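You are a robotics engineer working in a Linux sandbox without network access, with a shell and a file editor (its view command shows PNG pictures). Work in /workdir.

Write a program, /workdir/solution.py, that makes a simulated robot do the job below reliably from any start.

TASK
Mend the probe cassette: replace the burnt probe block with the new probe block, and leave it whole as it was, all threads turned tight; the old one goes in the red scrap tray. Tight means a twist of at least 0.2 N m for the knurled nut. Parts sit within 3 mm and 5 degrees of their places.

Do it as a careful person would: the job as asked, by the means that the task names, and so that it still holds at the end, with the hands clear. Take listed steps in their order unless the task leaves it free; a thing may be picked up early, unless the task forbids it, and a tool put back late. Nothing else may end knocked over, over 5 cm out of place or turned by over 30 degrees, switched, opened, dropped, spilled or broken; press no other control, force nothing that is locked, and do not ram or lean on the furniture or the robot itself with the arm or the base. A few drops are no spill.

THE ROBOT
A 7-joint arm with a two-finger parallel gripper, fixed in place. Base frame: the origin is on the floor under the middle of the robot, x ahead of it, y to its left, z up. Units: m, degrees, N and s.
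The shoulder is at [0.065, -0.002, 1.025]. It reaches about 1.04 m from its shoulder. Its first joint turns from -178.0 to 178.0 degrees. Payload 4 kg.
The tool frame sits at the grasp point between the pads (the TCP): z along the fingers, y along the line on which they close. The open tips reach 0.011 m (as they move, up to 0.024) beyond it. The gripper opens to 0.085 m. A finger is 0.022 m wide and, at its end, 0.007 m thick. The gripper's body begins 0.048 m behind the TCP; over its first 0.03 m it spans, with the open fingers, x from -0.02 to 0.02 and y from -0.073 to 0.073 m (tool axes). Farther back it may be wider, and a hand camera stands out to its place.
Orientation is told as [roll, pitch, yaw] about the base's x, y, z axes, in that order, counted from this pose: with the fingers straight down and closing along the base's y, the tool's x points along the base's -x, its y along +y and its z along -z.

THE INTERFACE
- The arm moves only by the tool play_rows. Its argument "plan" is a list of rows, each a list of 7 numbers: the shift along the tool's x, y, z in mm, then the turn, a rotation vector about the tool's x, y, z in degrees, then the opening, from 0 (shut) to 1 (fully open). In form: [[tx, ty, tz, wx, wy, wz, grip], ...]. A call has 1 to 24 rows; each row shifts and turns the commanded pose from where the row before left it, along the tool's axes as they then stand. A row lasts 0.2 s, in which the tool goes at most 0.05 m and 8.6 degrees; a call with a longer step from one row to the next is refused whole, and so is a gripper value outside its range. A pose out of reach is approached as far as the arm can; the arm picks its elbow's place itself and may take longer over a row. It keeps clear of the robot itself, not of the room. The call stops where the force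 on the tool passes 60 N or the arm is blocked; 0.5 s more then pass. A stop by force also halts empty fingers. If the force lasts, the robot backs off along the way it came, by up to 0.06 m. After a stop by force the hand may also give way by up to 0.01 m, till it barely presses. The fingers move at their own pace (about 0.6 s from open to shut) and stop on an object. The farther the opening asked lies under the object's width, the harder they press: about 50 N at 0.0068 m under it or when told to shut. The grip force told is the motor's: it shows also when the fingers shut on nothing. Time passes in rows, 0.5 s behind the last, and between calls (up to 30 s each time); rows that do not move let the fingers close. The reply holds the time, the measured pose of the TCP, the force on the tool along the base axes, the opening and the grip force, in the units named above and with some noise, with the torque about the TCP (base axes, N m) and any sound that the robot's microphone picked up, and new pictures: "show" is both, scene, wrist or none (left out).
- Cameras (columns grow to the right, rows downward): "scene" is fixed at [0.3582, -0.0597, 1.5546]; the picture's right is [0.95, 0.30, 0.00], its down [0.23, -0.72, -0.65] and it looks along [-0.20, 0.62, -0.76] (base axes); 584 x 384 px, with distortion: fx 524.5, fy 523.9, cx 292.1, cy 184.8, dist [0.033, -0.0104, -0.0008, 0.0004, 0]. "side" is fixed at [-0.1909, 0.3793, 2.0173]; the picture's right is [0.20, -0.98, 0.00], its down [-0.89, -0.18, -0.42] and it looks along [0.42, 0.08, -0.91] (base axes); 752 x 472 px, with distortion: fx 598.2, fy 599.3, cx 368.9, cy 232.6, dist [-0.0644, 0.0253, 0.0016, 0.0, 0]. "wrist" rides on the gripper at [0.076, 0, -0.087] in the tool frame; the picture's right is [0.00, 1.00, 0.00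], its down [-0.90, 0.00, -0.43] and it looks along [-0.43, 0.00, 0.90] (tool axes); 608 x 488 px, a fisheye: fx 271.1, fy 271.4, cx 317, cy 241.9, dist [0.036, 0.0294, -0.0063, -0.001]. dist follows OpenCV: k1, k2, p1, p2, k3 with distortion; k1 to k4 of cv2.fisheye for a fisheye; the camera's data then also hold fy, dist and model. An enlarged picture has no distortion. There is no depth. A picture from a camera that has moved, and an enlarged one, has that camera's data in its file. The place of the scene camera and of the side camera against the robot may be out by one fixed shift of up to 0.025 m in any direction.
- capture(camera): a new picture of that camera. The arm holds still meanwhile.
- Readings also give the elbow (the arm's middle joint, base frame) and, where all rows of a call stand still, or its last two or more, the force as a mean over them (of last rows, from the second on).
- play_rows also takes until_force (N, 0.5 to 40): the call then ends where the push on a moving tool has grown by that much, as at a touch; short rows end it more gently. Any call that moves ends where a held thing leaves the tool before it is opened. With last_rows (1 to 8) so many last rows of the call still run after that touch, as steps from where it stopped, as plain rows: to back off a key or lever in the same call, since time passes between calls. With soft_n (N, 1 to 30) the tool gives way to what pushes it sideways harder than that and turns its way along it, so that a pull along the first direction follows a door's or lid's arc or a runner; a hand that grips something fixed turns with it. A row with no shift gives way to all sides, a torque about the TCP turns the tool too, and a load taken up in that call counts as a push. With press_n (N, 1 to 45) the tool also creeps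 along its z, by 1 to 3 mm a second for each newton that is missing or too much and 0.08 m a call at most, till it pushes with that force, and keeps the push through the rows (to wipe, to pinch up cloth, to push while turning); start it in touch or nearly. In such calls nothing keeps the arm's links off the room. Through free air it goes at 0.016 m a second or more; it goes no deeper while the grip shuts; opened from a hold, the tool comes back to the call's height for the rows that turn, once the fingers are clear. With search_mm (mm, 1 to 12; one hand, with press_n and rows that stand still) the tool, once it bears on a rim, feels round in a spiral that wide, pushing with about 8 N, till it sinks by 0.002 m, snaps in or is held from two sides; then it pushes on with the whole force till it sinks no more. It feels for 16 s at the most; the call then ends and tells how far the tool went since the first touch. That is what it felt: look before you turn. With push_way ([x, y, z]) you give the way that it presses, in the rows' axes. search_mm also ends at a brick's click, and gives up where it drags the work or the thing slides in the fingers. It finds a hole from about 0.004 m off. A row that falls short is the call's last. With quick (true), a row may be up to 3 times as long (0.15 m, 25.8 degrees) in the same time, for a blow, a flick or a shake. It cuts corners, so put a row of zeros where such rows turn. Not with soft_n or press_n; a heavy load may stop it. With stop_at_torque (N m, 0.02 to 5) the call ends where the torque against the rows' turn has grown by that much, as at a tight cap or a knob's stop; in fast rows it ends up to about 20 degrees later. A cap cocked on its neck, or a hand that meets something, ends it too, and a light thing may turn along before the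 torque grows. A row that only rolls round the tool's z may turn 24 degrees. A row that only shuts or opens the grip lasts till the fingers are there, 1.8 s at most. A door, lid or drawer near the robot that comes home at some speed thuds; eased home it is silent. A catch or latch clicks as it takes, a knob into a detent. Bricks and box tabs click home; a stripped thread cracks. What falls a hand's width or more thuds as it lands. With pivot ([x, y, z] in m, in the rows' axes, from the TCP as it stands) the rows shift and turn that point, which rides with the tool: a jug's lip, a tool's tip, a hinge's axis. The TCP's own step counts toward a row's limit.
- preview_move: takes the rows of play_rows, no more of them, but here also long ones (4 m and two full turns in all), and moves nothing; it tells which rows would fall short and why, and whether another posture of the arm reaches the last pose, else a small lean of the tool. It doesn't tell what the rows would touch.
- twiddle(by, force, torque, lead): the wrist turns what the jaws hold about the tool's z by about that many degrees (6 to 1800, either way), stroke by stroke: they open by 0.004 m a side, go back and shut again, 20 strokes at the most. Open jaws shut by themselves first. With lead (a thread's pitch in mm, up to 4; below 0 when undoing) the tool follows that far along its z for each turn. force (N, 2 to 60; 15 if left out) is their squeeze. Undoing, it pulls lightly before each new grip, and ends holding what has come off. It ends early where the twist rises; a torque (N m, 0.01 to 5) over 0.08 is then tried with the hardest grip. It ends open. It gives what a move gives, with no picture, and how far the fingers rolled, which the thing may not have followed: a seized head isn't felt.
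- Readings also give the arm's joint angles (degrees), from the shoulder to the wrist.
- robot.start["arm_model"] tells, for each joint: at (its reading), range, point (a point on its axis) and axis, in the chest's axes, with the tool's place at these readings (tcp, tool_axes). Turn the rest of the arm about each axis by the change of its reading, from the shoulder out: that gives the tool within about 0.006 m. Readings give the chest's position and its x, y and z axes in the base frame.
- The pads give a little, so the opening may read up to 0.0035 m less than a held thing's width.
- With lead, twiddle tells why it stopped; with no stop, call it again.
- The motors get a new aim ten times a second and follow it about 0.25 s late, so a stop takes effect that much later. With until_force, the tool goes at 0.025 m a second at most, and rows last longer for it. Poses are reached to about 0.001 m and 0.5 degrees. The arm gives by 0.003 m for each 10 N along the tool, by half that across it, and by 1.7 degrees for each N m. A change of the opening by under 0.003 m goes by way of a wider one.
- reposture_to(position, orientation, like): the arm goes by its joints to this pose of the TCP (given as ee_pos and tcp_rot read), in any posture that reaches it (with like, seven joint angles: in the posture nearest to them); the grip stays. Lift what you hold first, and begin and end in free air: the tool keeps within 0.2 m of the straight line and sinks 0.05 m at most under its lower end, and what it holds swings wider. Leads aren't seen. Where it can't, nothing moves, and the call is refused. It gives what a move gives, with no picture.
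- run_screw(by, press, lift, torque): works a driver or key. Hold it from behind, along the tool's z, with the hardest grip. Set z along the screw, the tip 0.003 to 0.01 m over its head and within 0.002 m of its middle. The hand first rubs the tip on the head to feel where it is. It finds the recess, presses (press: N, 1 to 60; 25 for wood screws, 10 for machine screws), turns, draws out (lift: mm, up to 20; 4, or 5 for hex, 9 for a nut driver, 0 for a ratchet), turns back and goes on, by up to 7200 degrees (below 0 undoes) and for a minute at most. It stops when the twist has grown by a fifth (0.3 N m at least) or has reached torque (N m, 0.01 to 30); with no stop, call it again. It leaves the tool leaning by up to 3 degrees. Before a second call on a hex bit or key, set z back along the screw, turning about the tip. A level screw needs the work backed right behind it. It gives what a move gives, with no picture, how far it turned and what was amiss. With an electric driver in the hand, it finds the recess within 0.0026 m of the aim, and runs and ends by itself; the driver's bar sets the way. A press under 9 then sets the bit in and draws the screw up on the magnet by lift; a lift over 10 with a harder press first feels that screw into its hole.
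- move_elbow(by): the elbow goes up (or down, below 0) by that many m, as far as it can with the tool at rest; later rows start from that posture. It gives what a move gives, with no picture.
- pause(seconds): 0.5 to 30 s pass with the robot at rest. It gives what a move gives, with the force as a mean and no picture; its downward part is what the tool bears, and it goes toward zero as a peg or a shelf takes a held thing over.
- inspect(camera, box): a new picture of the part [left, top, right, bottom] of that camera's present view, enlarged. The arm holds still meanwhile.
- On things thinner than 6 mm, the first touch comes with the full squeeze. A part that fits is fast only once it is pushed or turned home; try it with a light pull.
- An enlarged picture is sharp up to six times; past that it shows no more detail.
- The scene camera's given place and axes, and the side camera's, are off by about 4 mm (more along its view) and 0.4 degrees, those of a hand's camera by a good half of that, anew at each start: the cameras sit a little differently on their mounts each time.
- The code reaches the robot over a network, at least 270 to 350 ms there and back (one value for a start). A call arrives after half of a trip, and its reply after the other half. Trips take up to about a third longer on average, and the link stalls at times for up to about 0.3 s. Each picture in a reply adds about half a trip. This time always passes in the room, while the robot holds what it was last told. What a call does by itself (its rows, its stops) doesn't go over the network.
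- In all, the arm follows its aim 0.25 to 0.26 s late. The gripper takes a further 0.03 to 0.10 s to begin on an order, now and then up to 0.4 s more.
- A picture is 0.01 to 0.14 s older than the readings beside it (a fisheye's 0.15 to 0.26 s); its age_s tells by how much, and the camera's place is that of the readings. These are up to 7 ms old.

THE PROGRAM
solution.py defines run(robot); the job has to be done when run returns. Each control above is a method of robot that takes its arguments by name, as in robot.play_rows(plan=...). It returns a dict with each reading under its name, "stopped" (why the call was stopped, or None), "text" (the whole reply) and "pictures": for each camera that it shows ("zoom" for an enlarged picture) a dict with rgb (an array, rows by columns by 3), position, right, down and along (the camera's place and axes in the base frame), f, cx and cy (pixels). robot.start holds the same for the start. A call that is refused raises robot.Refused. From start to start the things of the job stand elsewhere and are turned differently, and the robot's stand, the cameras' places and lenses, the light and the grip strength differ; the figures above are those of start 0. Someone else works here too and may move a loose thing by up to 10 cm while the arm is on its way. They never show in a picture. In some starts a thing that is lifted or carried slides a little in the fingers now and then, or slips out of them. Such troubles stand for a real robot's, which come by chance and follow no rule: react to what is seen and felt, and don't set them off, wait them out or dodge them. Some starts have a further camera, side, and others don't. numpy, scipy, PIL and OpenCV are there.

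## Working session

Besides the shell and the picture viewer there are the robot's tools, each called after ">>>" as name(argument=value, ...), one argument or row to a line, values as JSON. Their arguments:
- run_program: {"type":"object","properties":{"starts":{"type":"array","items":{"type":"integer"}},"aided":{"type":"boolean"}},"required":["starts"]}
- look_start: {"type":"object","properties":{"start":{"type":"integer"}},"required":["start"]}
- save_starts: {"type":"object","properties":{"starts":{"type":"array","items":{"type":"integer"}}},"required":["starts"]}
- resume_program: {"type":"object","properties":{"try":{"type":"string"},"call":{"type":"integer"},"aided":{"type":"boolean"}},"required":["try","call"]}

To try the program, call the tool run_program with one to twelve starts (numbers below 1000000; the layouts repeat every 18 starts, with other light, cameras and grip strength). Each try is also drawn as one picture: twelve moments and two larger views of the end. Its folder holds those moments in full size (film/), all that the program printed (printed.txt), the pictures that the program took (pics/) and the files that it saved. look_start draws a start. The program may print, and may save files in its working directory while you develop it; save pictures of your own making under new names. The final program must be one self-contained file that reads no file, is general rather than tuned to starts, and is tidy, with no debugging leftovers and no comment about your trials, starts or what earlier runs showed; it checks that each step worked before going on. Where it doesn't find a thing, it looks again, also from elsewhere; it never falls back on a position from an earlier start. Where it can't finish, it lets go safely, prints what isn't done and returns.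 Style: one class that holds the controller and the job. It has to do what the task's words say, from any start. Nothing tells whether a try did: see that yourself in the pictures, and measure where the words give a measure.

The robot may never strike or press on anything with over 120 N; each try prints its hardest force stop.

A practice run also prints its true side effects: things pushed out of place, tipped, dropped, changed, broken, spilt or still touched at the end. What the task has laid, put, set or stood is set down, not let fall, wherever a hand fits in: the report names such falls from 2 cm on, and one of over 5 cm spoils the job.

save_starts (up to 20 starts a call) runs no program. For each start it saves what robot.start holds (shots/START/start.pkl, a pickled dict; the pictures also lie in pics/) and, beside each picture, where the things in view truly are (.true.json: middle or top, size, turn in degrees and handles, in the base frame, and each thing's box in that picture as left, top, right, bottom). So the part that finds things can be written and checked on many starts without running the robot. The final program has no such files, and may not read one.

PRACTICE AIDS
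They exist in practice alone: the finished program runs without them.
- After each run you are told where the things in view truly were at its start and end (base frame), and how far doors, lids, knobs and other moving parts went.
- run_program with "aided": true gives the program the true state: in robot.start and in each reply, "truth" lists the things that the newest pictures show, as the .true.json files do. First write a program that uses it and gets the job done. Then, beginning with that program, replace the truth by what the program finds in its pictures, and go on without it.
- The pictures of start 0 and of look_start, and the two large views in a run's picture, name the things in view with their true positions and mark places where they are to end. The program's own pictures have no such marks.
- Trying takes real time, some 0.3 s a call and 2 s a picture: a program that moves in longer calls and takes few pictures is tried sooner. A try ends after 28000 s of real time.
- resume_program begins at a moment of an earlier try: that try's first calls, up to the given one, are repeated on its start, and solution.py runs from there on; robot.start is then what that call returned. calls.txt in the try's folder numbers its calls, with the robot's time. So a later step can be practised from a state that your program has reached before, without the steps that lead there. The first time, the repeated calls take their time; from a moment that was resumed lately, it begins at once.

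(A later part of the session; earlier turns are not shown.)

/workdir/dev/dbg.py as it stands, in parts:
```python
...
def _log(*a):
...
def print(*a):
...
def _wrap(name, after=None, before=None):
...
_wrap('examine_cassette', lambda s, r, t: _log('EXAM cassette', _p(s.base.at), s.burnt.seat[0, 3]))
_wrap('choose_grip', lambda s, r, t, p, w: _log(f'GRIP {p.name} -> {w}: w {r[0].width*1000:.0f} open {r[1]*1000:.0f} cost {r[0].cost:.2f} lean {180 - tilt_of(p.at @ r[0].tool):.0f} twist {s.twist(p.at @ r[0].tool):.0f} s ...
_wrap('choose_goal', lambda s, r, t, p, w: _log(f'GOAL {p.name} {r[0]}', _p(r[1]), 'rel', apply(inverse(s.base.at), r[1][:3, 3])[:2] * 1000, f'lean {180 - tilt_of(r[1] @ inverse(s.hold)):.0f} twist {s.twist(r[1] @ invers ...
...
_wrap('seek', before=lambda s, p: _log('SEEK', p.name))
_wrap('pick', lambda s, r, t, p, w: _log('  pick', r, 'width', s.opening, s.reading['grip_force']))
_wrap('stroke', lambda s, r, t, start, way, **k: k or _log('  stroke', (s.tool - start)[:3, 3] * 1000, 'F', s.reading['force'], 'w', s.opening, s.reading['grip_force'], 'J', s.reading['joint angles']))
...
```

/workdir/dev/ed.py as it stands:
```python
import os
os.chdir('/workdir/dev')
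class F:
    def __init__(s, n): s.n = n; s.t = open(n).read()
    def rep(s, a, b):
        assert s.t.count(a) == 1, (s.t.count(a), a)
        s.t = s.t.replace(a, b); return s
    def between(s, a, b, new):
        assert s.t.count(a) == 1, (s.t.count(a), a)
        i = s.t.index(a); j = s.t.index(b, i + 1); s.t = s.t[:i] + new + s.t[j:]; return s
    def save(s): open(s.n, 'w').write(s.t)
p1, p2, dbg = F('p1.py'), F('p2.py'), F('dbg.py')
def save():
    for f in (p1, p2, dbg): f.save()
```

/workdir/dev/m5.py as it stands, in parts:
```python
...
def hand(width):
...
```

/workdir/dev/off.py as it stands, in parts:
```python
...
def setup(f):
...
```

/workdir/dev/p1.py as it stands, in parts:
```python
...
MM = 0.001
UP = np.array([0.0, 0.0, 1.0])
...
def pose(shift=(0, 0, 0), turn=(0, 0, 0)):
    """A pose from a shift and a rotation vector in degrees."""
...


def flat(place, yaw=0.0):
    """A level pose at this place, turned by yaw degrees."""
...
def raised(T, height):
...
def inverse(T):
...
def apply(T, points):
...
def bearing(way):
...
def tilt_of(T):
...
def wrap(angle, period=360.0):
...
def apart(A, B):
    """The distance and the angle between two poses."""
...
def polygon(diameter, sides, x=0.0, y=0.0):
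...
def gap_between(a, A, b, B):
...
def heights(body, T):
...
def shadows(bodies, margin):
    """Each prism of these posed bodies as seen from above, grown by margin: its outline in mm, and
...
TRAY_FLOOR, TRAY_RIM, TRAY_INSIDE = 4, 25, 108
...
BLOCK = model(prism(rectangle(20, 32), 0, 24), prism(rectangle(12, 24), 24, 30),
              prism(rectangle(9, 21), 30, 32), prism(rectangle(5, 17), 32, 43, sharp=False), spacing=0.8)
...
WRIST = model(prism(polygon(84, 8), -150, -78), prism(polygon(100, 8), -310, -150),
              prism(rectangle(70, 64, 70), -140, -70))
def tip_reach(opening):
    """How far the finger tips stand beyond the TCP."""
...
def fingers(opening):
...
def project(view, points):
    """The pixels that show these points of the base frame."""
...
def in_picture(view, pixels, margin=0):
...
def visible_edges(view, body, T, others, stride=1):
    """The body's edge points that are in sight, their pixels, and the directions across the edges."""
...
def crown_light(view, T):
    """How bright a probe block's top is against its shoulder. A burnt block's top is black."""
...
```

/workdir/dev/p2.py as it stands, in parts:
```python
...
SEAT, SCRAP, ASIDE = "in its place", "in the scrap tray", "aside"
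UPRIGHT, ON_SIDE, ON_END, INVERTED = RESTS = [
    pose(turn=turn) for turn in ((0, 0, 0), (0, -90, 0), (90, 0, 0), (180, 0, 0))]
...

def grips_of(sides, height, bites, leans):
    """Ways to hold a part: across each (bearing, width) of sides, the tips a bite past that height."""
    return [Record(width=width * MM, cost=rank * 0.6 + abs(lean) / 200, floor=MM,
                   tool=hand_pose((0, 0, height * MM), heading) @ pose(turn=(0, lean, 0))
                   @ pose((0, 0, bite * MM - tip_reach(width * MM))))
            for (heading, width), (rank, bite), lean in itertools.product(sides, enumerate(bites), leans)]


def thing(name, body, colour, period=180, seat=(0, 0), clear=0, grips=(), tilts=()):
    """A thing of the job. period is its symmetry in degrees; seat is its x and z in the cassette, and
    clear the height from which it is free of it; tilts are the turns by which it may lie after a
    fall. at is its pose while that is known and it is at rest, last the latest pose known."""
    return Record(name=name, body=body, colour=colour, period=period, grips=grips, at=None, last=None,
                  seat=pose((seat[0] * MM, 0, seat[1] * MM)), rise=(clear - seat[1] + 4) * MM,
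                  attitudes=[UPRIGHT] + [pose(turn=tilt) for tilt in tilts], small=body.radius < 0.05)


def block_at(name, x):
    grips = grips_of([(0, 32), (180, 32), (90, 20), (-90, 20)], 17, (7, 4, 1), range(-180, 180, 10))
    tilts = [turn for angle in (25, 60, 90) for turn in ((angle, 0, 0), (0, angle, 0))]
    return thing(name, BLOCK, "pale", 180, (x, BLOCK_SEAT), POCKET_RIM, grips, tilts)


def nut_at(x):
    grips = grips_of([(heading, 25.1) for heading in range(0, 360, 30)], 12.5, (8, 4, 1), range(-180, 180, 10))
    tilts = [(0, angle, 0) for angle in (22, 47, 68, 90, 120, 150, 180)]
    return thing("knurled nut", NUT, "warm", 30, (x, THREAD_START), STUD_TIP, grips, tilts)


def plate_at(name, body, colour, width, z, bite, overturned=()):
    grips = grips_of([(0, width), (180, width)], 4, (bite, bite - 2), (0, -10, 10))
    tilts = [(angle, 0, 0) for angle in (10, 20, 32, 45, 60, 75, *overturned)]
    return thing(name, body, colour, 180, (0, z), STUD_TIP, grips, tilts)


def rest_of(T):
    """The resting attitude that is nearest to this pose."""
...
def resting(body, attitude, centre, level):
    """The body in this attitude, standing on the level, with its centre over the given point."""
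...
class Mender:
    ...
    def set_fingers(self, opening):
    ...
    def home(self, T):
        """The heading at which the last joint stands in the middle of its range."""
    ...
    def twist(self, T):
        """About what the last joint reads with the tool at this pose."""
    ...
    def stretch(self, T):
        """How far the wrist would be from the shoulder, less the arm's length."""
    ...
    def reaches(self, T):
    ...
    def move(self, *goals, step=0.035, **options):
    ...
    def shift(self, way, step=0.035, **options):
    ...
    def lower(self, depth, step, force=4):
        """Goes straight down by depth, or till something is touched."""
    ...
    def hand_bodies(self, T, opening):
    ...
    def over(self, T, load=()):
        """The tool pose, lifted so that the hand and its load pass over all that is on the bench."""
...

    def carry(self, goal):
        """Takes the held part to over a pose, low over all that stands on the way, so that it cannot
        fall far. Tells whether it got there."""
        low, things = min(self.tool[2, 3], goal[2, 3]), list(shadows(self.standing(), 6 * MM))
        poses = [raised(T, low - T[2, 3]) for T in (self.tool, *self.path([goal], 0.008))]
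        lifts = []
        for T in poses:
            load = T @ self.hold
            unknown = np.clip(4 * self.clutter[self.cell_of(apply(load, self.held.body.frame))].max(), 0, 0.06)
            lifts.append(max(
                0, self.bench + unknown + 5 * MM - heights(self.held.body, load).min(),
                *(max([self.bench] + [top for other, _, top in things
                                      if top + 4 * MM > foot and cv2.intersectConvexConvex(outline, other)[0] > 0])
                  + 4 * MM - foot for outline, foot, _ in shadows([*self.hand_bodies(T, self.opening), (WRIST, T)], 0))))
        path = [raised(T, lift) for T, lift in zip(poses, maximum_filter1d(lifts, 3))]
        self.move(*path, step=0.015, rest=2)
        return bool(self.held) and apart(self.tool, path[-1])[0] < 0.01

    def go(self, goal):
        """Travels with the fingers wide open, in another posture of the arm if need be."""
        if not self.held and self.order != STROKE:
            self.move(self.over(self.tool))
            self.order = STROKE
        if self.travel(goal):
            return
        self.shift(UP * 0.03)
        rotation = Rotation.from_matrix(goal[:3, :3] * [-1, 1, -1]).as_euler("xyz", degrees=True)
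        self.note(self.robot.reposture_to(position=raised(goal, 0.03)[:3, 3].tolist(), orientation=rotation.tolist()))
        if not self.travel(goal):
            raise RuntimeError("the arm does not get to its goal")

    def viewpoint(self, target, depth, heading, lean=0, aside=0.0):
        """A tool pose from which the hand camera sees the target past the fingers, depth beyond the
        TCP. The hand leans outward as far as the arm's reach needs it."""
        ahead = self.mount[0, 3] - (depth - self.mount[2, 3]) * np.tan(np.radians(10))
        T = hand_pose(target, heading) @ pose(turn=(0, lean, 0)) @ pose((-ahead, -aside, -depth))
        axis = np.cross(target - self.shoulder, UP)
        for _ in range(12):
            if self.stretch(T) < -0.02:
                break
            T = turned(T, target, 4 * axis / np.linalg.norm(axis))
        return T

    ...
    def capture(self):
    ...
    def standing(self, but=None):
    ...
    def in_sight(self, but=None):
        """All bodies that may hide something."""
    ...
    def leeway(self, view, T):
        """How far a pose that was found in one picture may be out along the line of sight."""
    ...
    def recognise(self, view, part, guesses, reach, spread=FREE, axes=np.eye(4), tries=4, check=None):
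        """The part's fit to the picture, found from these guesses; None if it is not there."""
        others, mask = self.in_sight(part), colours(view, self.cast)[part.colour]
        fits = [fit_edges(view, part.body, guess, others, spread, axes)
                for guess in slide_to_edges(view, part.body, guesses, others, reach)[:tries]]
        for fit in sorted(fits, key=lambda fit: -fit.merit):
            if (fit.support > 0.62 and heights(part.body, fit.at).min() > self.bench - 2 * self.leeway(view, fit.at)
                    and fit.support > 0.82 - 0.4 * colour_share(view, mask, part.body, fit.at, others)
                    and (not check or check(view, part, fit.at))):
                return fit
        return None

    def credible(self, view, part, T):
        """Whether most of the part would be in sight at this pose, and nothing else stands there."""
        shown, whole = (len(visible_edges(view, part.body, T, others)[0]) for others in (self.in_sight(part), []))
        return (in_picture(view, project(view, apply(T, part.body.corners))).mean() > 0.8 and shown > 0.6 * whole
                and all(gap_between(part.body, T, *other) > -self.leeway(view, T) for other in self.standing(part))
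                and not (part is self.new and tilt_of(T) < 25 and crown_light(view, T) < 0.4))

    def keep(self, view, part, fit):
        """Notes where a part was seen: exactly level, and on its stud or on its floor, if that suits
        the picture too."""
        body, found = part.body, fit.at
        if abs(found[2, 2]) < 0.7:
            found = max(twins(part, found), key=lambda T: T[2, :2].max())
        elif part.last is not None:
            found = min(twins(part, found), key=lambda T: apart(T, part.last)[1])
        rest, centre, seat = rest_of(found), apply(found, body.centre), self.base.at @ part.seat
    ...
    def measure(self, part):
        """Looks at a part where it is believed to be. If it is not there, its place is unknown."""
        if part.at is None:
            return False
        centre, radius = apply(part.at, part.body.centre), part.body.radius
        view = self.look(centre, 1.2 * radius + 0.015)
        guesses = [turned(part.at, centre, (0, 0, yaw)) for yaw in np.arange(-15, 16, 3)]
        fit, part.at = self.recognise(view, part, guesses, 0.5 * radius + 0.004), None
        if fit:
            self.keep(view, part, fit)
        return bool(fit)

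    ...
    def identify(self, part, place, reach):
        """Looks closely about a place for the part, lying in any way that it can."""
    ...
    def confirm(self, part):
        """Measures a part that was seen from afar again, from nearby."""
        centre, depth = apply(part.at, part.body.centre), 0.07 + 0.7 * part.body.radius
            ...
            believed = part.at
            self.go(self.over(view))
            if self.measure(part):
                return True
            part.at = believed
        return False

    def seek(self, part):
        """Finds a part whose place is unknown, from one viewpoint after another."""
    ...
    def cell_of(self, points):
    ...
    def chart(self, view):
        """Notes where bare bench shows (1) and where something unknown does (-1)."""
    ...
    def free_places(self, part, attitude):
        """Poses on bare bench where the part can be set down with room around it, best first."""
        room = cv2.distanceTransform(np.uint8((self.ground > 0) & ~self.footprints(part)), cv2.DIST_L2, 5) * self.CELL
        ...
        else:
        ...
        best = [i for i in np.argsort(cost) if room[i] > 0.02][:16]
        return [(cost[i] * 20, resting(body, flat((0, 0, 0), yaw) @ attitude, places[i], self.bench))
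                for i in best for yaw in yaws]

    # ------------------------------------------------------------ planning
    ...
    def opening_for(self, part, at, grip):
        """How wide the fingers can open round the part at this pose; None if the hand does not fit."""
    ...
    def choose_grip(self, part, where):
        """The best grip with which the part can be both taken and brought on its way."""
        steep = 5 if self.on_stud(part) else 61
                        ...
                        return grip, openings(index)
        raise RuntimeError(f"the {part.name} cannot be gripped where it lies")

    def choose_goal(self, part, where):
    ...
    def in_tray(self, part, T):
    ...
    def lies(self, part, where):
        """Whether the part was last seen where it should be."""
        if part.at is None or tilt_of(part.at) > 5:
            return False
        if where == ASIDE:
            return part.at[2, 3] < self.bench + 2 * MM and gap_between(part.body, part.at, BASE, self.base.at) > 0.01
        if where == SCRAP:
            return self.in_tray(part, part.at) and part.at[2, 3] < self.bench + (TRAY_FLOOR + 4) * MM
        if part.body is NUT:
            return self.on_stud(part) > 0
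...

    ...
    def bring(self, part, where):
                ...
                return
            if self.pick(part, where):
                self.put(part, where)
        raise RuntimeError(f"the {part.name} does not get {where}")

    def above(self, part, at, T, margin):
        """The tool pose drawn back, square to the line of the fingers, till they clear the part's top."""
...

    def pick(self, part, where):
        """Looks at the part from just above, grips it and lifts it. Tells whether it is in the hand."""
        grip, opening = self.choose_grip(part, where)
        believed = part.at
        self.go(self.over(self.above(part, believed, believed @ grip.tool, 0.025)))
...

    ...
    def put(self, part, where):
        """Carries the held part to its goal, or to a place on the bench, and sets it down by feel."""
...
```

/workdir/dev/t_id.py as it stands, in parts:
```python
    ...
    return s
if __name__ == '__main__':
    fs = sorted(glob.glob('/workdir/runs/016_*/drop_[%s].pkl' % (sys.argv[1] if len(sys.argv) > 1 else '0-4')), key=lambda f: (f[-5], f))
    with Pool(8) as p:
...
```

```bash
cd /workdir/dev; python - <<'E'
from ed import *
p2.rep('''        shown, whole = (len(visible_edges(view, part.body, T, others)[0]) for others in (self.in_sight(part), []))
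        return (in_picture(view, project(view, apply(T, part.body.corners))).mean() > 0.8 and shown > 0.6 * whole
                and all(gap_between(part.body, T, *other) > -self.leeway(view, T) for other in self.standing(part))
                and not (part is self.new and tilt_of(T) < 25 and crown_light(view, T) < 0.4))
''','''        shown, whole = (len(visible_edges(view, part.body, T, others)[0]) for others in (self.in_sight(part), []))
        taken = any(gap_between(part.body, T, body, B) < -self.leeway(view, T)
                    or (body is part.body and apart(T, B)[0] < 0.01) for body, B in self.standing(part))
        burnt = part is self.new and tilt_of(T) < 25 and crown_light(view, T) < 0.4
        framed = in_picture(view, project(view, apply(T, part.body.corners))).mean()
        return framed > 0.8 and shown > 0.6 * whole and not taken and not burnt
''')
p2.between('    def carry(self, goal):','    def go(self, goal):','''    def headroom(self, T, things):
        """How far the tool must rise from this pose to keep the hand and its load over the bench, over
        the shadows of these things, and over what is unknown."""
        body, load = self.held.body, T @ self.hold
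        unknown = np.clip(4 * self.clutter[self.cell_of(apply(load, body.frame))].max(), 0, 0.06)
        lift = self.bench + unknown - heights(body, load).min()
        for outline, foot, _ in shadows([*self.hand_bodies(T, self.opening), (WRIST, T)], 0):
            lift = max([lift, self.bench - foot] + [top - foot for other, _, top in things if top - foot > lift
                                                    and cv2.intersectConvexConvex(outline, other)[0] > 0])
        return max(0, lift + 4 * MM)

    def carry(self, goal):
        """Takes the held part to over a pose, low over all that stands on the way, so that it cannot
        fall far; to or from the cassette's middle it goes square across. Tells whether it got there."""
        ends, goals = (self.tool, goal), [goal]
        places = [apply(inverse(self.base.at), (T @ self.hold)[:3, 3]) for T in ends]
        for end, here, there in zip(ends, places, places[::-1]):
            if np.hypot(*here[:2]) < 0.045 < np.hypot(*there[:2]):
                goals.insert(0, pose(self.base.at[:3, 1] * np.copysign(0.07, there[1])) @ end)
        low, things = min(self.tool[2, 3], goal[2, 3]), list(shadows(self.standing(), 5 * MM))
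        poses = [raised(T, low - T[2, 3]) for T in (self.tool, *self.path(goals, 0.008))]
        lifts = maximum_filter1d([self.headroom(T, things) for T in poses], 3)
        path = [raised(T, lift) for T, lift in zip(poses, lifts)]
        self.move(*path, raised(goal, max(0, path[-1][2, 3] - goal[2, 3])), step=0.015, rest=2)
        return bool(self.held) and np.linalg.norm((self.tool - goal)[:2, 3]) < 0.01

''')
save()
E
cat > t_grip.py <<'E'
from off import *
import os
from multiprocessing import Pool
def one(f):
    d, m, part = setup(f); t = d['true']
    if not t or t['centre'][2] < 0.7: return ''
    c = np.array(t['centre']); wide, zoom = d['shots'][0]
    m.tool = wide.tool
    cache = '/tmp/at_' + f[18:-4].replace('/', '_') + '.npy'
    if not os.path.exists(cache):
        m.look = lambda *a: zoom
        if not m.identify(part, np.array([*c[:2], c[2]]), 0.02): return f + ' not found'
        zoom = d['shots'][1][1]; m.tool = zoom.tool
        if not m.measure(part): return f + ' not measured'
        np.save(cache, part.at)
    part.at = part.last = np.load(cache); m.tool = wide.tool; m.chart(wide)
    s = f"{f[18:-4]:18} {part.name[:8]} tilt {t['tilt']:3}/{tilt_of(part.at):.0f} rel {apply(inverse(m.base.at), c) * 1000} "
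    for step in range(4):
        t0 = time.time(); where = SCRAP if part.body is BLOCK else ASIDE
        try: plan = m.choose_grip(part, where)
        except RuntimeError: plan = None
        if not plan: return s + f'NO GRIP {time.time() - t0:.1f}s' + (' drag ' + str(m.choose_drag(part)[1] @ m.base.at[:3, :3] * 1000) if hasattr(m, 'choose_drag') else '')
        g, op = plan; T = part.at @ g.tool
        m.held, m.hold, m.opening, part.at = part, inverse(g.tool), g.width, None
        kind, goal, op2 = m.choose_goal(part, where); m.held = None
        s += f"| w{g.width*1000:.0f} c{g.cost:.1f} lean {180 - tilt_of(T):.0f} -> {kind} tilt {tilt_of(goal):.0f} lean {180 - tilt_of(goal @ g.tool):.0f} {time.time() - t0:.0f}s "
        part.at = part.last = goal
        if m.lies(part, where): break
    return s
if __name__ == '__main__':
    fs = sorted(glob.glob('/workdir/runs/016_*/drop_[%s].pkl' % (sys.argv[1] if len(sys.argv) > 1 else '0-4')), key=lambda f: (f[-5], f))
    with Pool(2) as p:
        for s in p.imap(one, fs):
            if s: print(s, flush=True)
E
export OMP_NUM_THREADS=1 OPENBLAS_NUM_THREADS=1; timeout 550 python t_grip.py
```

```text
start10/drop_0     knurled  tilt 180/180 rel [-141.9   29.6    8.8] | w25 c1.5 lean 0 -> aside tilt 180 lean 0 0s | w25 c1.5 lean 0 -> aside tilt 180 lean 0 0s | w25 c1.5 lean 0 -> aside tilt 180 lean 0 0s | w25 c1.5 lean 0 -> aside tilt 180 lean 0 0s 
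start11/drop_0     knurled  tilt  17/17 rel [-117.    14.9   10.9] | w25 c0.1 lean 12 -> aside tilt 0 lean 10 0s 
start12/drop_0     knurled  tilt  47/46 rel [-115.2   33.    11.5] | w25 c0.8 lean 8 -> aside tilt 0 lean 40 0s 
start13/drop_0     knurled  tilt  90/90 rel [-390.2  -36.6   13. ] | w25 c1.5 lean 30 -> aside tilt 0 lean 60 0s 
start3/drop_0      knurled  tilt 180/180 rel [-208.9   53.3    9.4] | w25 c1.5 lean 0 -> aside tilt 180 lean 0 0s | w25 c1.5 lean 0 -> aside tilt 180 lean 0 0s | w25 c1.5 lean 0 -> aside tilt 180 lean 0 0s | w25 c1.5 lean 0 -> aside tilt 180 lean 0 0s 
start4/drop_0      knurled  tilt  47/45 rel [-266.3   -3.    11. ] | w25 c0.8 lean 8 -> aside tilt 0 lean 50 0s 
start5/drop_0      knurled  tilt  59/60 rel [-116.7   11.4   12. ] | w25 c0.8 lean 20 -> aside tilt 0 lean 40 0s 
start7/drop_0      knurled  tilt 180/180 rel [-240.8   -3.4    9.2] | w25 c1.5 lean 0 -> aside tilt 180 lean 0 0s | w25 c1.5 lean 0 -> aside tilt 180 lean 0 0s | w25 c1.5 lean 0 -> aside tilt 180 lean 0 0s | w25 c1.5 lean 0 -> aside tilt 180 lean 0 0s 
start8/drop_0      knurled  tilt  90/90 rel [-135.9    6.1   13. ] | w25 c1.5 lean 30 -> aside tilt 0 lean 60 0s 
start9/drop_0      knurled  tilt 180/180 rel [-153.    13.2    8.9] | w25 c1.5 lean 0 -> aside tilt 180 lean 0 0s | w25 c1.5 lean 0 -> aside tilt 180 lean 0 0s | w25 c1.5 lean 0 -> aside tilt 180 lean 0 0s | w25 c1.5 lean 0 -> aside tilt 180 lean 0 0s 
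start11/drop_1     knurled  tilt 180/180 rel [158.   22.1   8.9] | w25 c1.5 lean 0 -> aside tilt 180 lean 0 0s | w25 c1.5 lean 0 -> aside tilt 180 lean 0 0s | w25 c1.5 lean 0 -> aside tilt 180 lean 0 0s | w25 c1.5 lean 0 -> aside tilt 180 lean 0 0s 
start12/drop_1     knurled  tilt   0/0 rel [74.4 20.5 59.5] | w25 c0.0 lean 0 -> aside tilt 0 lean 0 0s 
start13/drop_1     knurled  tilt  90/90 rel [123.8  15.7  13. ] | w25 c1.5 lean 30 -> aside tilt 0 lean 60 0s 
start3/drop_1      knurled  tilt 180/180 rel [162.3  35.6   9.4] | w25 c1.5 lean 0 -> aside tilt 180 lean 0 0s | w25 c1.5 lean 0 -> aside tilt 180 lean 0 0s | w25 c1.5 lean 0 -> aside tilt 180 lean 0 0s | w25 c1.5 lean 0 -> aside tilt 180 lean 0 0s 
start4/drop_1      knurled  tilt 180/180 rel [228.8  32.1   9. ] | w25 c1.5 lean 0 -> aside tilt 180 lean 0 0s | w25 c1.5 lean 0 -> aside tilt 180 lean 0 0s | w25 c1.5 lean 0 -> aside tilt 180 lean 0 0s | w25 c1.5 lean 0 -> aside tilt 180 lean 0 0s 
start5/drop_1      knurled  tilt   0/0 rel [96.8 26.3 23. ] | w25 c0.6 lean 0 -> aside tilt 0 lean 0 0s 
start7/drop_1      knurled  tilt 180/180 rel [228.7  10.7   9.2] | w25 c1.5 lean 0 -> aside tilt 180 lean 0 0s | w25 c1.5 lean 0 -> aside tilt 180 lean 0 0s | w25 c1.5 lean 0 -> aside tilt 180 lean 0 0s | w25 c1.5 lean 0 -> aside tilt 180 lean 0 0s 
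/workdir/runs/016_start9/drop_1.pkl not found
start11/drop_2     guide pl tilt 180/180 rel [26.  73.   6.9] NO GRIP 0.1s
start12/drop_2     guide pl tilt  20/21 rel [-7.  56.5 16.5] NO GRIP 0.0s
start13/drop_2     guide pl tilt  17/17 rel [ 5.9 59.8 15. ] NO GRIP 0.0s
start3/drop_2      guide pl tilt   0/0 rel [ 2.6 70.1  7.4] NO GRIP 0.1s
start4/drop_2      guide pl tilt   0/0 rel [-1.6 69.6  7. ] NO GRIP 0.1s
start5/drop_2      guide pl tilt   0/0 rel [ 0.5 74.   7. ] NO GRIP 0.0s
start7/drop_2      guide pl tilt  16/16 rel [66.8 55.2 31.2] NO GRIP 0.0s
start8/drop_2      guide pl tilt   0/0 rel [ 4.2 70.8  7. ] NO GRIP 0.0s
start9/drop_2      guide pl tilt  21/21 rel [-6.7 55.1 15.9] NO GRIP 0.1s
start11/drop_3     retainer tilt 180/0 rel [ 13.1 -73.    3.9] NO GRIP 0.1s
start12/drop_3     retainer tilt   2/0 rel [-12.7  67.8  19.5] | w44 c0.0 lean 0 -> aside tilt 0 lean 0 0s 
start13/drop_3     retainer tilt  22/22 rel [  3.7 -55.2  12. ] NO GRIP 0.0s
start3/drop_3      retainer tilt  19/20 rel [-8.1 58.2 15.4] | w44 c0.0 lean 20 -> aside tilt 0 lean 0 0s 
start4/drop_3      retainer tilt  15/13 rel [-10.1  66.8  13. ] | w44 c0.0 lean 13 -> aside tilt 0 lean 0 0s 
start5/drop_3      retainer tilt  15/15 rel [ 0.5 72.6 14. ] | w44 c0.0 lean 15 -> aside tilt 0 lean 0 0s 
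start7/drop_3      retainer tilt   4/87 rel [-4.6 74.4 53.2] NO GRIP 0.0s
start8/drop_3      retainer tilt   0/0 rel [ -4.1 -69.1   4. ] NO GRIP 0.0s
start9/drop_3      retainer tilt  33/32 rel [-17.3  60.1  20.9] | w44 c0.0 lean 32 -> aside tilt 0 lean 0 0s 
start11/drop_4     old prob tilt  90/90 rel [-106.7 -186.1    9.9] | w32 c1.5 lean 30 -> aside tilt 0 lean 60 0s | w20 c0.0 lean 0 -> in the scrap tray tilt 0 lean 0 0s 
start12/drop_4     old prob tilt  90/90 rel [-124.9 -119.7   10.5] | w32 c1.8 lean 30 -> aside tilt 90 lean 30 0s | w32 c0.5 lean 0 -> aside tilt 90 lean 0 0s | w32 c0.5 lean 0 -> aside tilt 90 lean 0 0s | w32 c0.5 lean 0 -> aside tilt 90 lean 0 0s 
start13/drop_4     old prob tilt  90/90 rel [-115.4 -107.3   16. ] | w20 c0.3 lean 30 -> aside tilt 0 lean 60 0s | w32 c0.0 lean 0 -> in the scrap tray tilt 0 lean 0 0s 
start3/drop_4      old prob tilt  90/90 rel [-128.7 -124.7   10.4] NO GRIP 0.1s
start4/drop_4      old prob tilt  90/90 rel [ -45.6 -123.5   10. ] | w32 c1.5 lean 30 -> aside tilt 0 lean 60 0s | w20 c0.0 lean 0 -> in the scrap tray tilt 0 lean 0 0s 
start5/drop_4      old prob tilt  90/90 rel [  74.4 -101.1   16. ] | w20 c0.5 lean 0 -> aside tilt 90 lean 0 0s | w20 c0.2 lean 50 -> aside tilt 0 lean 40 0s | w32 c0.0 lean 0 -> in the scrap tray tilt 0 lean 0 0s 
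start7/drop_4      old prob tilt  66/90 rel [ 6.6  7.5 35.2] NO GRIP 0.1s
start8/drop_4      old prob tilt  90/90 rel [-122.   -66.6   10. ] | w32 c1.5 lean 30 -> aside tilt 0 lean 60 0s | w32 c0.0 lean 0 -> in the scrap tray tilt 0 lean 0 0s 
start9/drop_4      old prob tilt  90/90 rel [ -18.7 -164.8    9.9] | w32 c1.5 lean 30 -> aside tilt 90 lean 30 0s | w32 c0.5 lean 0 -> aside tilt 90 lean 0 0s | w32 c0.5 lean 0 -> aside tilt 90 lean 0 0s | w32 c0.5 lean 0 -> aside tilt 90 lean 0 0s 
```

```bash
cd /workdir/dev; python - <<'E'
from ed import *
p2.between('def grips_of(','def thing(','''def grips_of(sides, height, bites, leans):
    """Ways to hold a part: across each (bearing, width) of sides, at that height. A bite tells how far
    the tips reach past that point, and how far their middle stands beside it."""
    return [Record(width=width * MM, cost=rank * 0.6 + abs(lean) / 200, floor=MM,
                   tool=hand_pose((0, 0, height * MM), heading) @ pose(turn=(0, lean, 0))
                   @ pose((beside * MM, 0, past * MM - tip_reach(width * MM))))
            for (heading, width), (rank, (past, beside)), lean in itertools.product(sides, enumerate(bites), leans)]


''')
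p2.rep('''17, (7, 4, 1), range(-180, 180, 10))''','''17, [(7, 0), (4, 0), (1, 0)], range(-180, 180, 10))''')
p2.rep('''    grips = grips_of([(heading, 25.1) for heading in range(0, 360, 30)], 12.5, (8, 4, 1), range(-180, 180, 10))
''','''    bites = [(8, 0), (4, 0), (1, 0), (-1, 4.5), (-1, -4.5)]
    grips = grips_of([(heading, 25.1) for heading in range(0, 360, 30)], 12.5, bites, range(-180, 180, 10))
''')
p2.rep('''4, (bite, bite - 2), (0, -10, 10))''','''4, [(bite, 0), (bite - 2, 0)], (0, -10, 10))''')
p2.rep('''        return [(cost[i] * 20, resting(body, flat((0, 0, 0), yaw) @ attitude, places[i], self.bench))
                for i in best for yaw in yaws]
''','''        goals = [(cost[i] * 20, resting(body, flat((0, 0, 0), yaw) @ attitude, places[i], self.bench))
                 for i in best for yaw in yaws]
        return [(cost, T) for cost, T in goals if T[:2, 2] @ (self.shoulder - T[:3, 3])[:2] > -0.1]
''')
p2.rep('''        """Poses on bare bench where the part can be set down with room around it, best first."""''',
'''        """Poses on bare bench where the part can be set down with room around it, each with its cost.
        A part on its side does not point away from the robot, or the hand could not right it."""''')
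p2.rep('''        raise RuntimeError(f"the {part.name} cannot be gripped where it lies")
''','''        return None

    def choose_drag(self, part):
        """The tool pose at which the shut fingers bear on the part, and the shift that frees it best."""
        def room(way):
            T = pose(way) @ part.at
            return min(0.03, -self.clutter[self.cell_of(apply(T, part.body.frame))].max() + 0.01,
                       *(gap_between(part.body, T, *other) for other in self.standing(part)))

        way = max(np.c_[polygon(0.07, 16), np.zeros(16)], key=lambda way: room(way / 3) + room(way))
        point = apply(part.at, part.body.centre) + UP * tip_reach(0)
        for T in sorted((hand_pose(point, heading) for heading in range(0, 360, 15)), key=self.strain):
            touch = Record(tool=inverse(part.at) @ T, width=0, floor=0)
            if room(way) > room(0 * way) + 5 * MM and all(self.opening_for(part, at, touch) for at in (part.at, pose(way) @ part.at)):
                return T, way
        raise RuntimeError(f"the {part.name} cannot be gripped as it lies")
''')
p2.rep('''        """The best grip with which the part can be both taken and brought on its way."""''',
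'''        """The best grip with which the part can be both taken and brought on its way, and the opening
        for it; None if there is none."""''')
p2.rep('''        for _ in range(12):
            if part.at is None:
                self.seek(part)''','''        for _ in range(20):
            if part.at is None:
                self.seek(part)''')
p2.rep('''            if self.pick(part, where):
                self.put(part, where)
''','''            plan = self.choose_grip(part, where)
            if not plan:
                self.drag(part)
            elif self.pick(part, *plan):
                self.put(part, where)
''')
p2.rep('''    def pick(self, part, where):
        """Looks at the part from just above, grips it and lifts it. Tells whether it is in the hand."""
        grip, opening = self.choose_grip(part, where)
''','''    def drag(self, part):
        """Presses the shut fingers lightly on a part that lies hemmed in, and draws it into the open."""
        T, way = self.choose_drag(part)
        ready = self.above(part, part.at, T, 4 * MM)
        self.go(self.over(ready))
        self.set_fingers(0)
        if self.move(ready, rest=1) and not self.lower(self.tool[2, 3] - T[2, 3] + 6 * MM, 2 * MM, 3):
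            self.shift(way, 3 * MM, press_n=4)
        self.move(self.over(self.tool))
        part.at, part.last = None, pose(way) @ part.at

    def pick(self, part, grip, opening):
        """Looks at the part from just above, grips it and lifts it. Tells whether it is in the hand."""
''')
p2.rep('''        if part.at is None or tilt_of(part.at) > 5:
            return False
        if where == ASIDE:''','''        if part.at is None:
            return False
        if where == SCRAP:
            return self.in_tray(part, part.at) and heights(part.body, part.at).min() < self.bench + (TRAY_FLOOR + 4) * MM
        if tilt_of(part.at) > 5:
            return False
        if where == ASIDE:''')
p2.rep('''        if where == SCRAP:
            return self.in_tray(part, part.at) and part.at[2, 3] < self.bench + (TRAY_FLOOR + 4) * MM
''','')
p2.rep('''            if self.measure(part):
                return True
            part.at = believed''','''            if self.measure(part):
                self.chart(self.capture())
                return True
            part.at = believed''')
dbg.rep('''lambda s, r, t, p, w: _log(f'GRIP {p.name}''','''lambda s, r, t, p, w: _log('NO GRIP', p.name) if not r else _log(f'GRIP {p.name}''')
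dbg.rep('''_wrap('pick', lambda s, r, t, p, w: _log(''','''_wrap('choose_drag', lambda s, r, t, p: _log('DRAG', p.name, r[1] @ s.base.at[:3, :3] * 1000))
_wrap('carry', lambda s, r, t, g: _log('  carry', r, f'{t:.1f}s'))
_wrap('pick', lambda s, r, t, p, *w: _log(''')
save()
E
python - <<'E'
s=open('/workdir/dev/t_grip.py').read()
s=s.replace("""        if not plan: return s + f'NO GRIP {time.time() - t0:.1f}s' + (' drag ' + str(m.choose_drag(part)[1] @ m.base.at[:3, :3] * 1000) if hasattr(m, 'choose_drag') else '')
""","""        if not plan:
            try: T, way = m.choose_drag(part)
            except RuntimeError: return s + '| NO DRAG'
            s += f"| drag {(way @ m.base.at[:3, :3] * 1000)[:2]} {time.time() - t0:.0f}s "
            part.at = pose(way) @ part.at
            rest = rest_of(part.at); part.at = part.last = resting(part.body, flat((0, 0, 0), bearing((part.at @ inverse(rest))[:, 0])) @ rest, apply(part.at, part.body.centre), m.bench)
            continue
""").replace("rel {apply(inverse(m.base.at), c) * 1000} ","").replace("m.chart(wide)\n    s =","m.chart(wide)\n    s =")
open('/workdir/dev/t_grip.py','w').write(s)
E
export OMP_NUM_THREADS=1 OPENBLAS_NUM_THREADS=1; timeout 550 python t_grip.py | sed 's/aside //g; s/in the scrap//'
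```

```text
start10/drop_0     knurled  tilt 180/180 | w25 c2.4 lean 50 -> tilt 90 lean 40 0s | w25 c0.5 lean 0 -> tilt 90 lean 0 0s | w25 c0.5 lean 0 -> tilt 90 lean 0 0s | w25 c0.5 lean 0 -> tilt 90 lean 0 0s 
start11/drop_0     knurled  tilt  17/17 | w25 c0.1 lean 12 -> tilt 0 lean 10 0s 
start12/drop_0     knurled  tilt  47/46 | w25 c0.8 lean 8 -> tilt 0 lean 40 0s 
start13/drop_0     knurled  tilt  90/90 | w25 c1.5 lean 30 -> tilt 0 lean 60 0s 
start3/drop_0      knurled  tilt 180/180 | w25 c2.4 lean 50 -> tilt 90 lean 40 0s | w25 c1.5 lean 30 -> tilt 0 lean 60 0s 
start4/drop_0      knurled  tilt  47/45 | w25 c0.8 lean 8 -> tilt 0 lean 50 0s 
start5/drop_0      knurled  tilt  59/60 | w25 c0.8 lean 20 -> tilt 0 lean 40 0s 
start7/drop_0      knurled  tilt 180/180 | w25 c2.4 lean 50 -> tilt 90 lean 40 0s | w25 c1.5 lean 30 -> tilt 0 lean 60 0s 
start8/drop_0      knurled  tilt  90/90 | w25 c1.5 lean 30 -> tilt 0 lean 60 0s 
start9/drop_0      knurled  tilt 180/180 | w25 c1.5 lean 0 -> tilt 180 lean 0 0s | w25 c2.4 lean 50 -> tilt 90 lean 40 0s | w25 c1.5 lean 30 -> tilt 0 lean 60 0s 
start11/drop_1     knurled  tilt 180/180 | w25 c3.1 lean 40 -> tilt 90 lean 50 0s | w25 c1.5 lean 30 -> tilt 0 lean 60 0s 
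start12/drop_1     knurled  tilt   0/0 | w25 c0.0 lean 0 -> tilt 0 lean 0 0s 
start13/drop_1     knurled  tilt  90/90 | w25 c1.5 lean 30 -> tilt 0 lean 60 0s 
start3/drop_1      knurled  tilt 180/180 | w25 c1.5 lean 0 -> tilt 180 lean 0 0s | w25 c1.5 lean 0 -> tilt 180 lean 0 0s | w25 c1.5 lean 0 -> tilt 180 lean 0 0s | w25 c1.5 lean 0 -> tilt 180 lean 0 0s 
start4/drop_1      knurled  tilt 180/180 | w25 c2.4 lean 50 -> tilt 90 lean 40 0s | w25 c2.0 lean 50 -> tilt 0 lean 40 0s 
start5/drop_1      knurled  tilt   0/0 | w25 c0.6 lean 0 -> tilt 0 lean 0 0s 
start7/drop_1      knurled  tilt 180/180 | w25 c2.4 lean 50 -> tilt 90 lean 40 0s | w25 c0.8 lean 50 -> tilt 0 lean 40 0s 
/workdir/runs/016_start9/drop_1.pkl not found
start11/drop_2     guide pl tilt 180/180 | drag [ 6.8 34.3] 0s | NO DRAG
start12/drop_2     guide pl tilt  20/21 | NO DRAG
start13/drop_2     guide pl tilt  17/17 | drag [ 6.9 34.3] 0s | w52 c0.0 lean 0 -> tilt 0 lean 0 0s 
start3/drop_2      guide pl tilt   0/0 | drag [-6.7 34.4] 0s | w52 c0.0 lean 0 -> tilt 0 lean 0 0s 
start4/drop_2      guide pl tilt   0/0 | drag [-6.7 34.4] 0s | w52 c0.0 lean 0 -> tilt 0 lean 0 0s 
start5/drop_2      guide pl tilt   0/0 | drag [-7.  34.3] 0s | w52 c0.0 lean 0 -> tilt 0 lean 0 0s 
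start7/drop_2      guide pl tilt  16/16 | drag [29.1 19.4] 0s | drag [19.5 29.1] 0s | w52 c0.0 lean 0 -> tilt 0 lean 0 0s 
start8/drop_2      guide pl tilt   0/0 | drag [-6.8 34.3] 0s | w52 c0.0 lean 0 -> tilt 0 lean 0 0s 
start9/drop_2      guide pl tilt  21/21 | drag [-19.5  29.1] 0s | w52 c0.6 lean 0 -> tilt 0 lean 0 0s 
start11/drop_3     retainer tilt 180/0 | drag [-34.3  -6.9] 0s | w44 c0.6 lean 0 -> tilt 0 lean 0 0s 
start12/drop_3     retainer tilt   2/0 | w44 c0.0 lean 0 -> tilt 0 lean 0 0s 
start13/drop_3     retainer tilt  22/22 | drag [ -6.9 -34.3] 0s | w44 c0.0 lean 0 -> tilt 0 lean 0 0s 
start3/drop_3      retainer tilt  19/20 | w44 c0.0 lean 20 -> tilt 0 lean 0 0s 
start4/drop_3      retainer tilt  15/13 | w44 c0.0 lean 13 -> tilt 0 lean 0 0s 
start5/drop_3      retainer tilt  15/15 | w44 c0.0 lean 15 -> tilt 0 lean 0 0s 
start7/drop_3      retainer tilt   4/87 | drag [ 6.8 34.3] 0s | NO DRAG
start8/drop_3      retainer tilt   0/0 | drag [  6.8 -34.3] 0s | w44 c0.0 lean 0 -> tilt 0 lean 0 0s 
start9/drop_3      retainer tilt  33/32 | w44 c0.0 lean 32 -> tilt 0 lean 0 0s 
start11/drop_4     old prob tilt  90/90 | w32 c1.5 lean 30 -> tilt 0 lean 60 0s | w20 c0.0 lean 0 ->  tray tilt 0 lean 0 0s 
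start12/drop_4     old prob tilt  90/90 | w32 c1.8 lean 30 -> tilt 90 lean 30 0s | w32 c1.5 lean 30 -> tilt 0 lean 60 0s | w32 c0.1 lean 10 ->  tray tilt 0 lean 10 0s 
start13/drop_4     old prob tilt  90/90 | w20 c0.3 lean 30 -> tilt 0 lean 60 0s | w32 c0.0 lean 0 ->  tray tilt 0 lean 0 0s 
start3/drop_4      old prob tilt  90/90 | NO DRAG
start4/drop_4      old prob tilt  90/90 | w32 c1.5 lean 30 -> tilt 0 lean 60 0s | w20 c0.0 lean 0 ->  tray tilt 0 lean 0 0s 
start5/drop_4      old prob tilt  90/90 | w20 c0.5 lean 0 -> tilt 90 lean 0 0s | w20 c0.2 lean 50 -> tilt 0 lean 40 0s | w32 c0.0 lean 0 ->  tray tilt 0 lean 0 0s 
start7/drop_4      old prob tilt  66/90 | NO DRAG
start8/drop_4      old prob tilt  90/90 | w32 c1.5 lean 30 -> tilt 0 lean 60 0s | w32 c0.0 lean 0 ->  tray tilt 0 lean 0 0s 
start9/drop_4      old prob tilt  90/90 | w32 c1.5 lean 30 -> tilt 90 lean 30 0s | w32 c0.5 lean 0 -> tilt 90 lean 0 0s | w32 c0.5 lean 0 -> tilt 90 lean 0 0s | w32 c0.5 lean 0 -> tilt 90 lean 0 0s 
```

```bash
cd /workdir/dev; cat > t_why.py <<'E'
from off import *
import collections
def why(m, part, at, grip):
    T = at @ grip.tool
    if not m.reaches(T): return 'twist' if abs(m.twist(T)) >= 155 else 'stretch%+d' % np.sign(m.stretch(T) + 0.2)
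    if not m.reaches(raised(m.over(T, [(part.body, at)]), 0.01)): return 'reach over'
    if heights(fingers(grip.width), T).min() < m.bench + grip.floor: return 'floor fingers'
    if heights(WRIST, T).min() < m.bench + grip.floor: return 'floor wrist'
    for q in m.things:
        if q.at is not None and q is not part:
            for n, hand in (('f', fingers(grip.width + 0.008)), ('f', fingers(grip.width)), ('w', WRIST)):
                if gap_between(hand, T, q.body, q.at) < 1.2 * MM: return n + ' hits ' + q.name
    return 'ok'
for name, steps in (('start10/drop_0', 2), ('start3/drop_1', 1), ('start9/drop_4', 2), ('start12/drop_2', 0), ('start3/drop_4', 0)):
    d, m, part = setup(f'/workdir/runs/016_{name}.pkl'); wide = d['shots'][0][0]
    part.at = part.last = np.load('/tmp/at_' + name.replace('/', '_') + '.npy'); m.tool = wide.tool; m.chart(wide)
    where = SCRAP if part.body is BLOCK else ASIDE
    for _ in range(steps):
        g, op = m.choose_grip(part, where); m.held, m.hold, m.opening, part.at = part, inverse(g.tool), g.width, None
        part.at = part.last = m.choose_goal(part, where)[1]; m.held = None
    print(name, 'rel', apply(inverse(m.base.at), part.at[:3, 3]) * 1000, 'r', np.linalg.norm((part.at[:3, 3] - m.shoulder)[:2]), 'top vs home', wrap(bearing(part.at[:, 2]) - m.home(part.at)), 'top in cassette', part.at[:3, 2] @ m.base.at[:3, :3])
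    if steps:
        goal_rest = UPRIGHT if part.at[2, 2] > -0.5 else None
        gs = [g for g in part.grips if 180 - tilt_of(part.at @ g.tool) < 61 and abs((part.at @ g.tool)[2, 1]) < 0.6 and (180 - tilt_of(g.tool) < 61 if goal_rest is not None else 180 - tilt_of(part.at @ g.tool) > 29)]
        print('  pick', collections.Counter(why(m, part, part.at, g) for g in gs))
        ok = [g for g in gs if why(m, part, part.at, g) == 'ok']
        for rest in ([UPRIGHT] if goal_rest is not None else [ON_SIDE, ON_END]):
            goals = m.free_places(part, rest)
            print('  put', collections.Counter(why(m, part, T, g) for g in ok if 180 - tilt_of(rest @ g.tool) < 61 for _, T in goals[::5]))
    else:
        def room(way):
            T = pose(way) @ part.at
            return (round(-1000 * float(m.clutter[m.cell_of(apply(T, part.body.frame))].max())), round(1000 * min(gap_between(part.body, T, *other) for other in m.standing(part))))
        print('  room', room(np.zeros(3)), [room(w) for w in np.c_[polygon(0.07, 16), np.zeros(16)]])
        point = apply(part.at, part.body.centre) + UP * tip_reach(0)
        print('  ', collections.Counter(why(m, part, part.at, Record(tool=inverse(part.at) @ hand_pose(point, h), width=0, floor=0)) for h in range(0, 360, 15)))
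E
python t_why.py
```

```text
start10/drop_0 rel [-246.4   26.8   12.6] r 0.46698311027515793 top vs home 13.750827297452247 top in cassette [-0.3  1.   0. ]
  pick Counter({'twist': 45, 'stretch-1': 45, 'floor fingers': 10})
  put Counter()
start3/drop_1 rel [136.2 101.3  18. ] r 0.5702546931099589 top vs home 134.18479752360741 top in cassette [-0. -0. -1.]
  pick Counter({'floor fingers': 244, 'stretch+1': 97, 'twist': 80, 'ok': 34, 'reach over': 13, 'floor wrist': 6, 'w hits cassette': 4, 'w hits retainer plate': 1, 'f hits retainer plate': 1})
  put Counter({'stretch+1': 60, 'floor fingers': 35, 'twist': 10})
  put Counter({'stretch+1': 32, 'floor fingers': 10})
start9/drop_4 rel [-73.7 137.6  10. ] r 0.523656284157812 top vs home 0.19499333597451596 top in cassette [-0.3  1.  -0. ]
  pick Counter({'twist': 12, 'stretch-1': 9, 'floor fingers': 2, 'ok': 1})
  put Counter({'floor wrist': 21, 'stretch+1': 9, 'twist': 5, 'stretch-1': 3, 'reach over': 1})
start12/drop_2 rel [-7.1 53.8  8.7] r 0.5967721855807628 top vs home -10.347253832256797 top in cassette [0.  0.4 0.9]
  room (14, 0) [(-9, -8), (6, -9), (20, -9), (34, -8), (34, -5), (22, -2), (9, 2), (-9, 7), (-11, 15), (-13, 20), (-16, 20), (-9, 15), (-6, 7), (-13, 2), (-8, -2), (-13, -5)]
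   Counter({'ok': 12, 'f hits retainer plate': 8, 'twist': 4})
start3/drop_4 rel [-128.1 -103.6   10. ] r 0.6961607582107965 top vs home 177.62898224602424 top in cassette [-0. -1.  0.]
  room (22, 6) [(-4, -4), (8, -1), (22, 13), (34, 25), (43, 35), (52, 40), (58, 40), (59, 35), (57, 25), (50, 13), (43, -1), (34, -4), (26, -4), (11, -4), (-4, -4), (-4, -4)]
   Counter({'reach over': 21, 'twist': 3})
```

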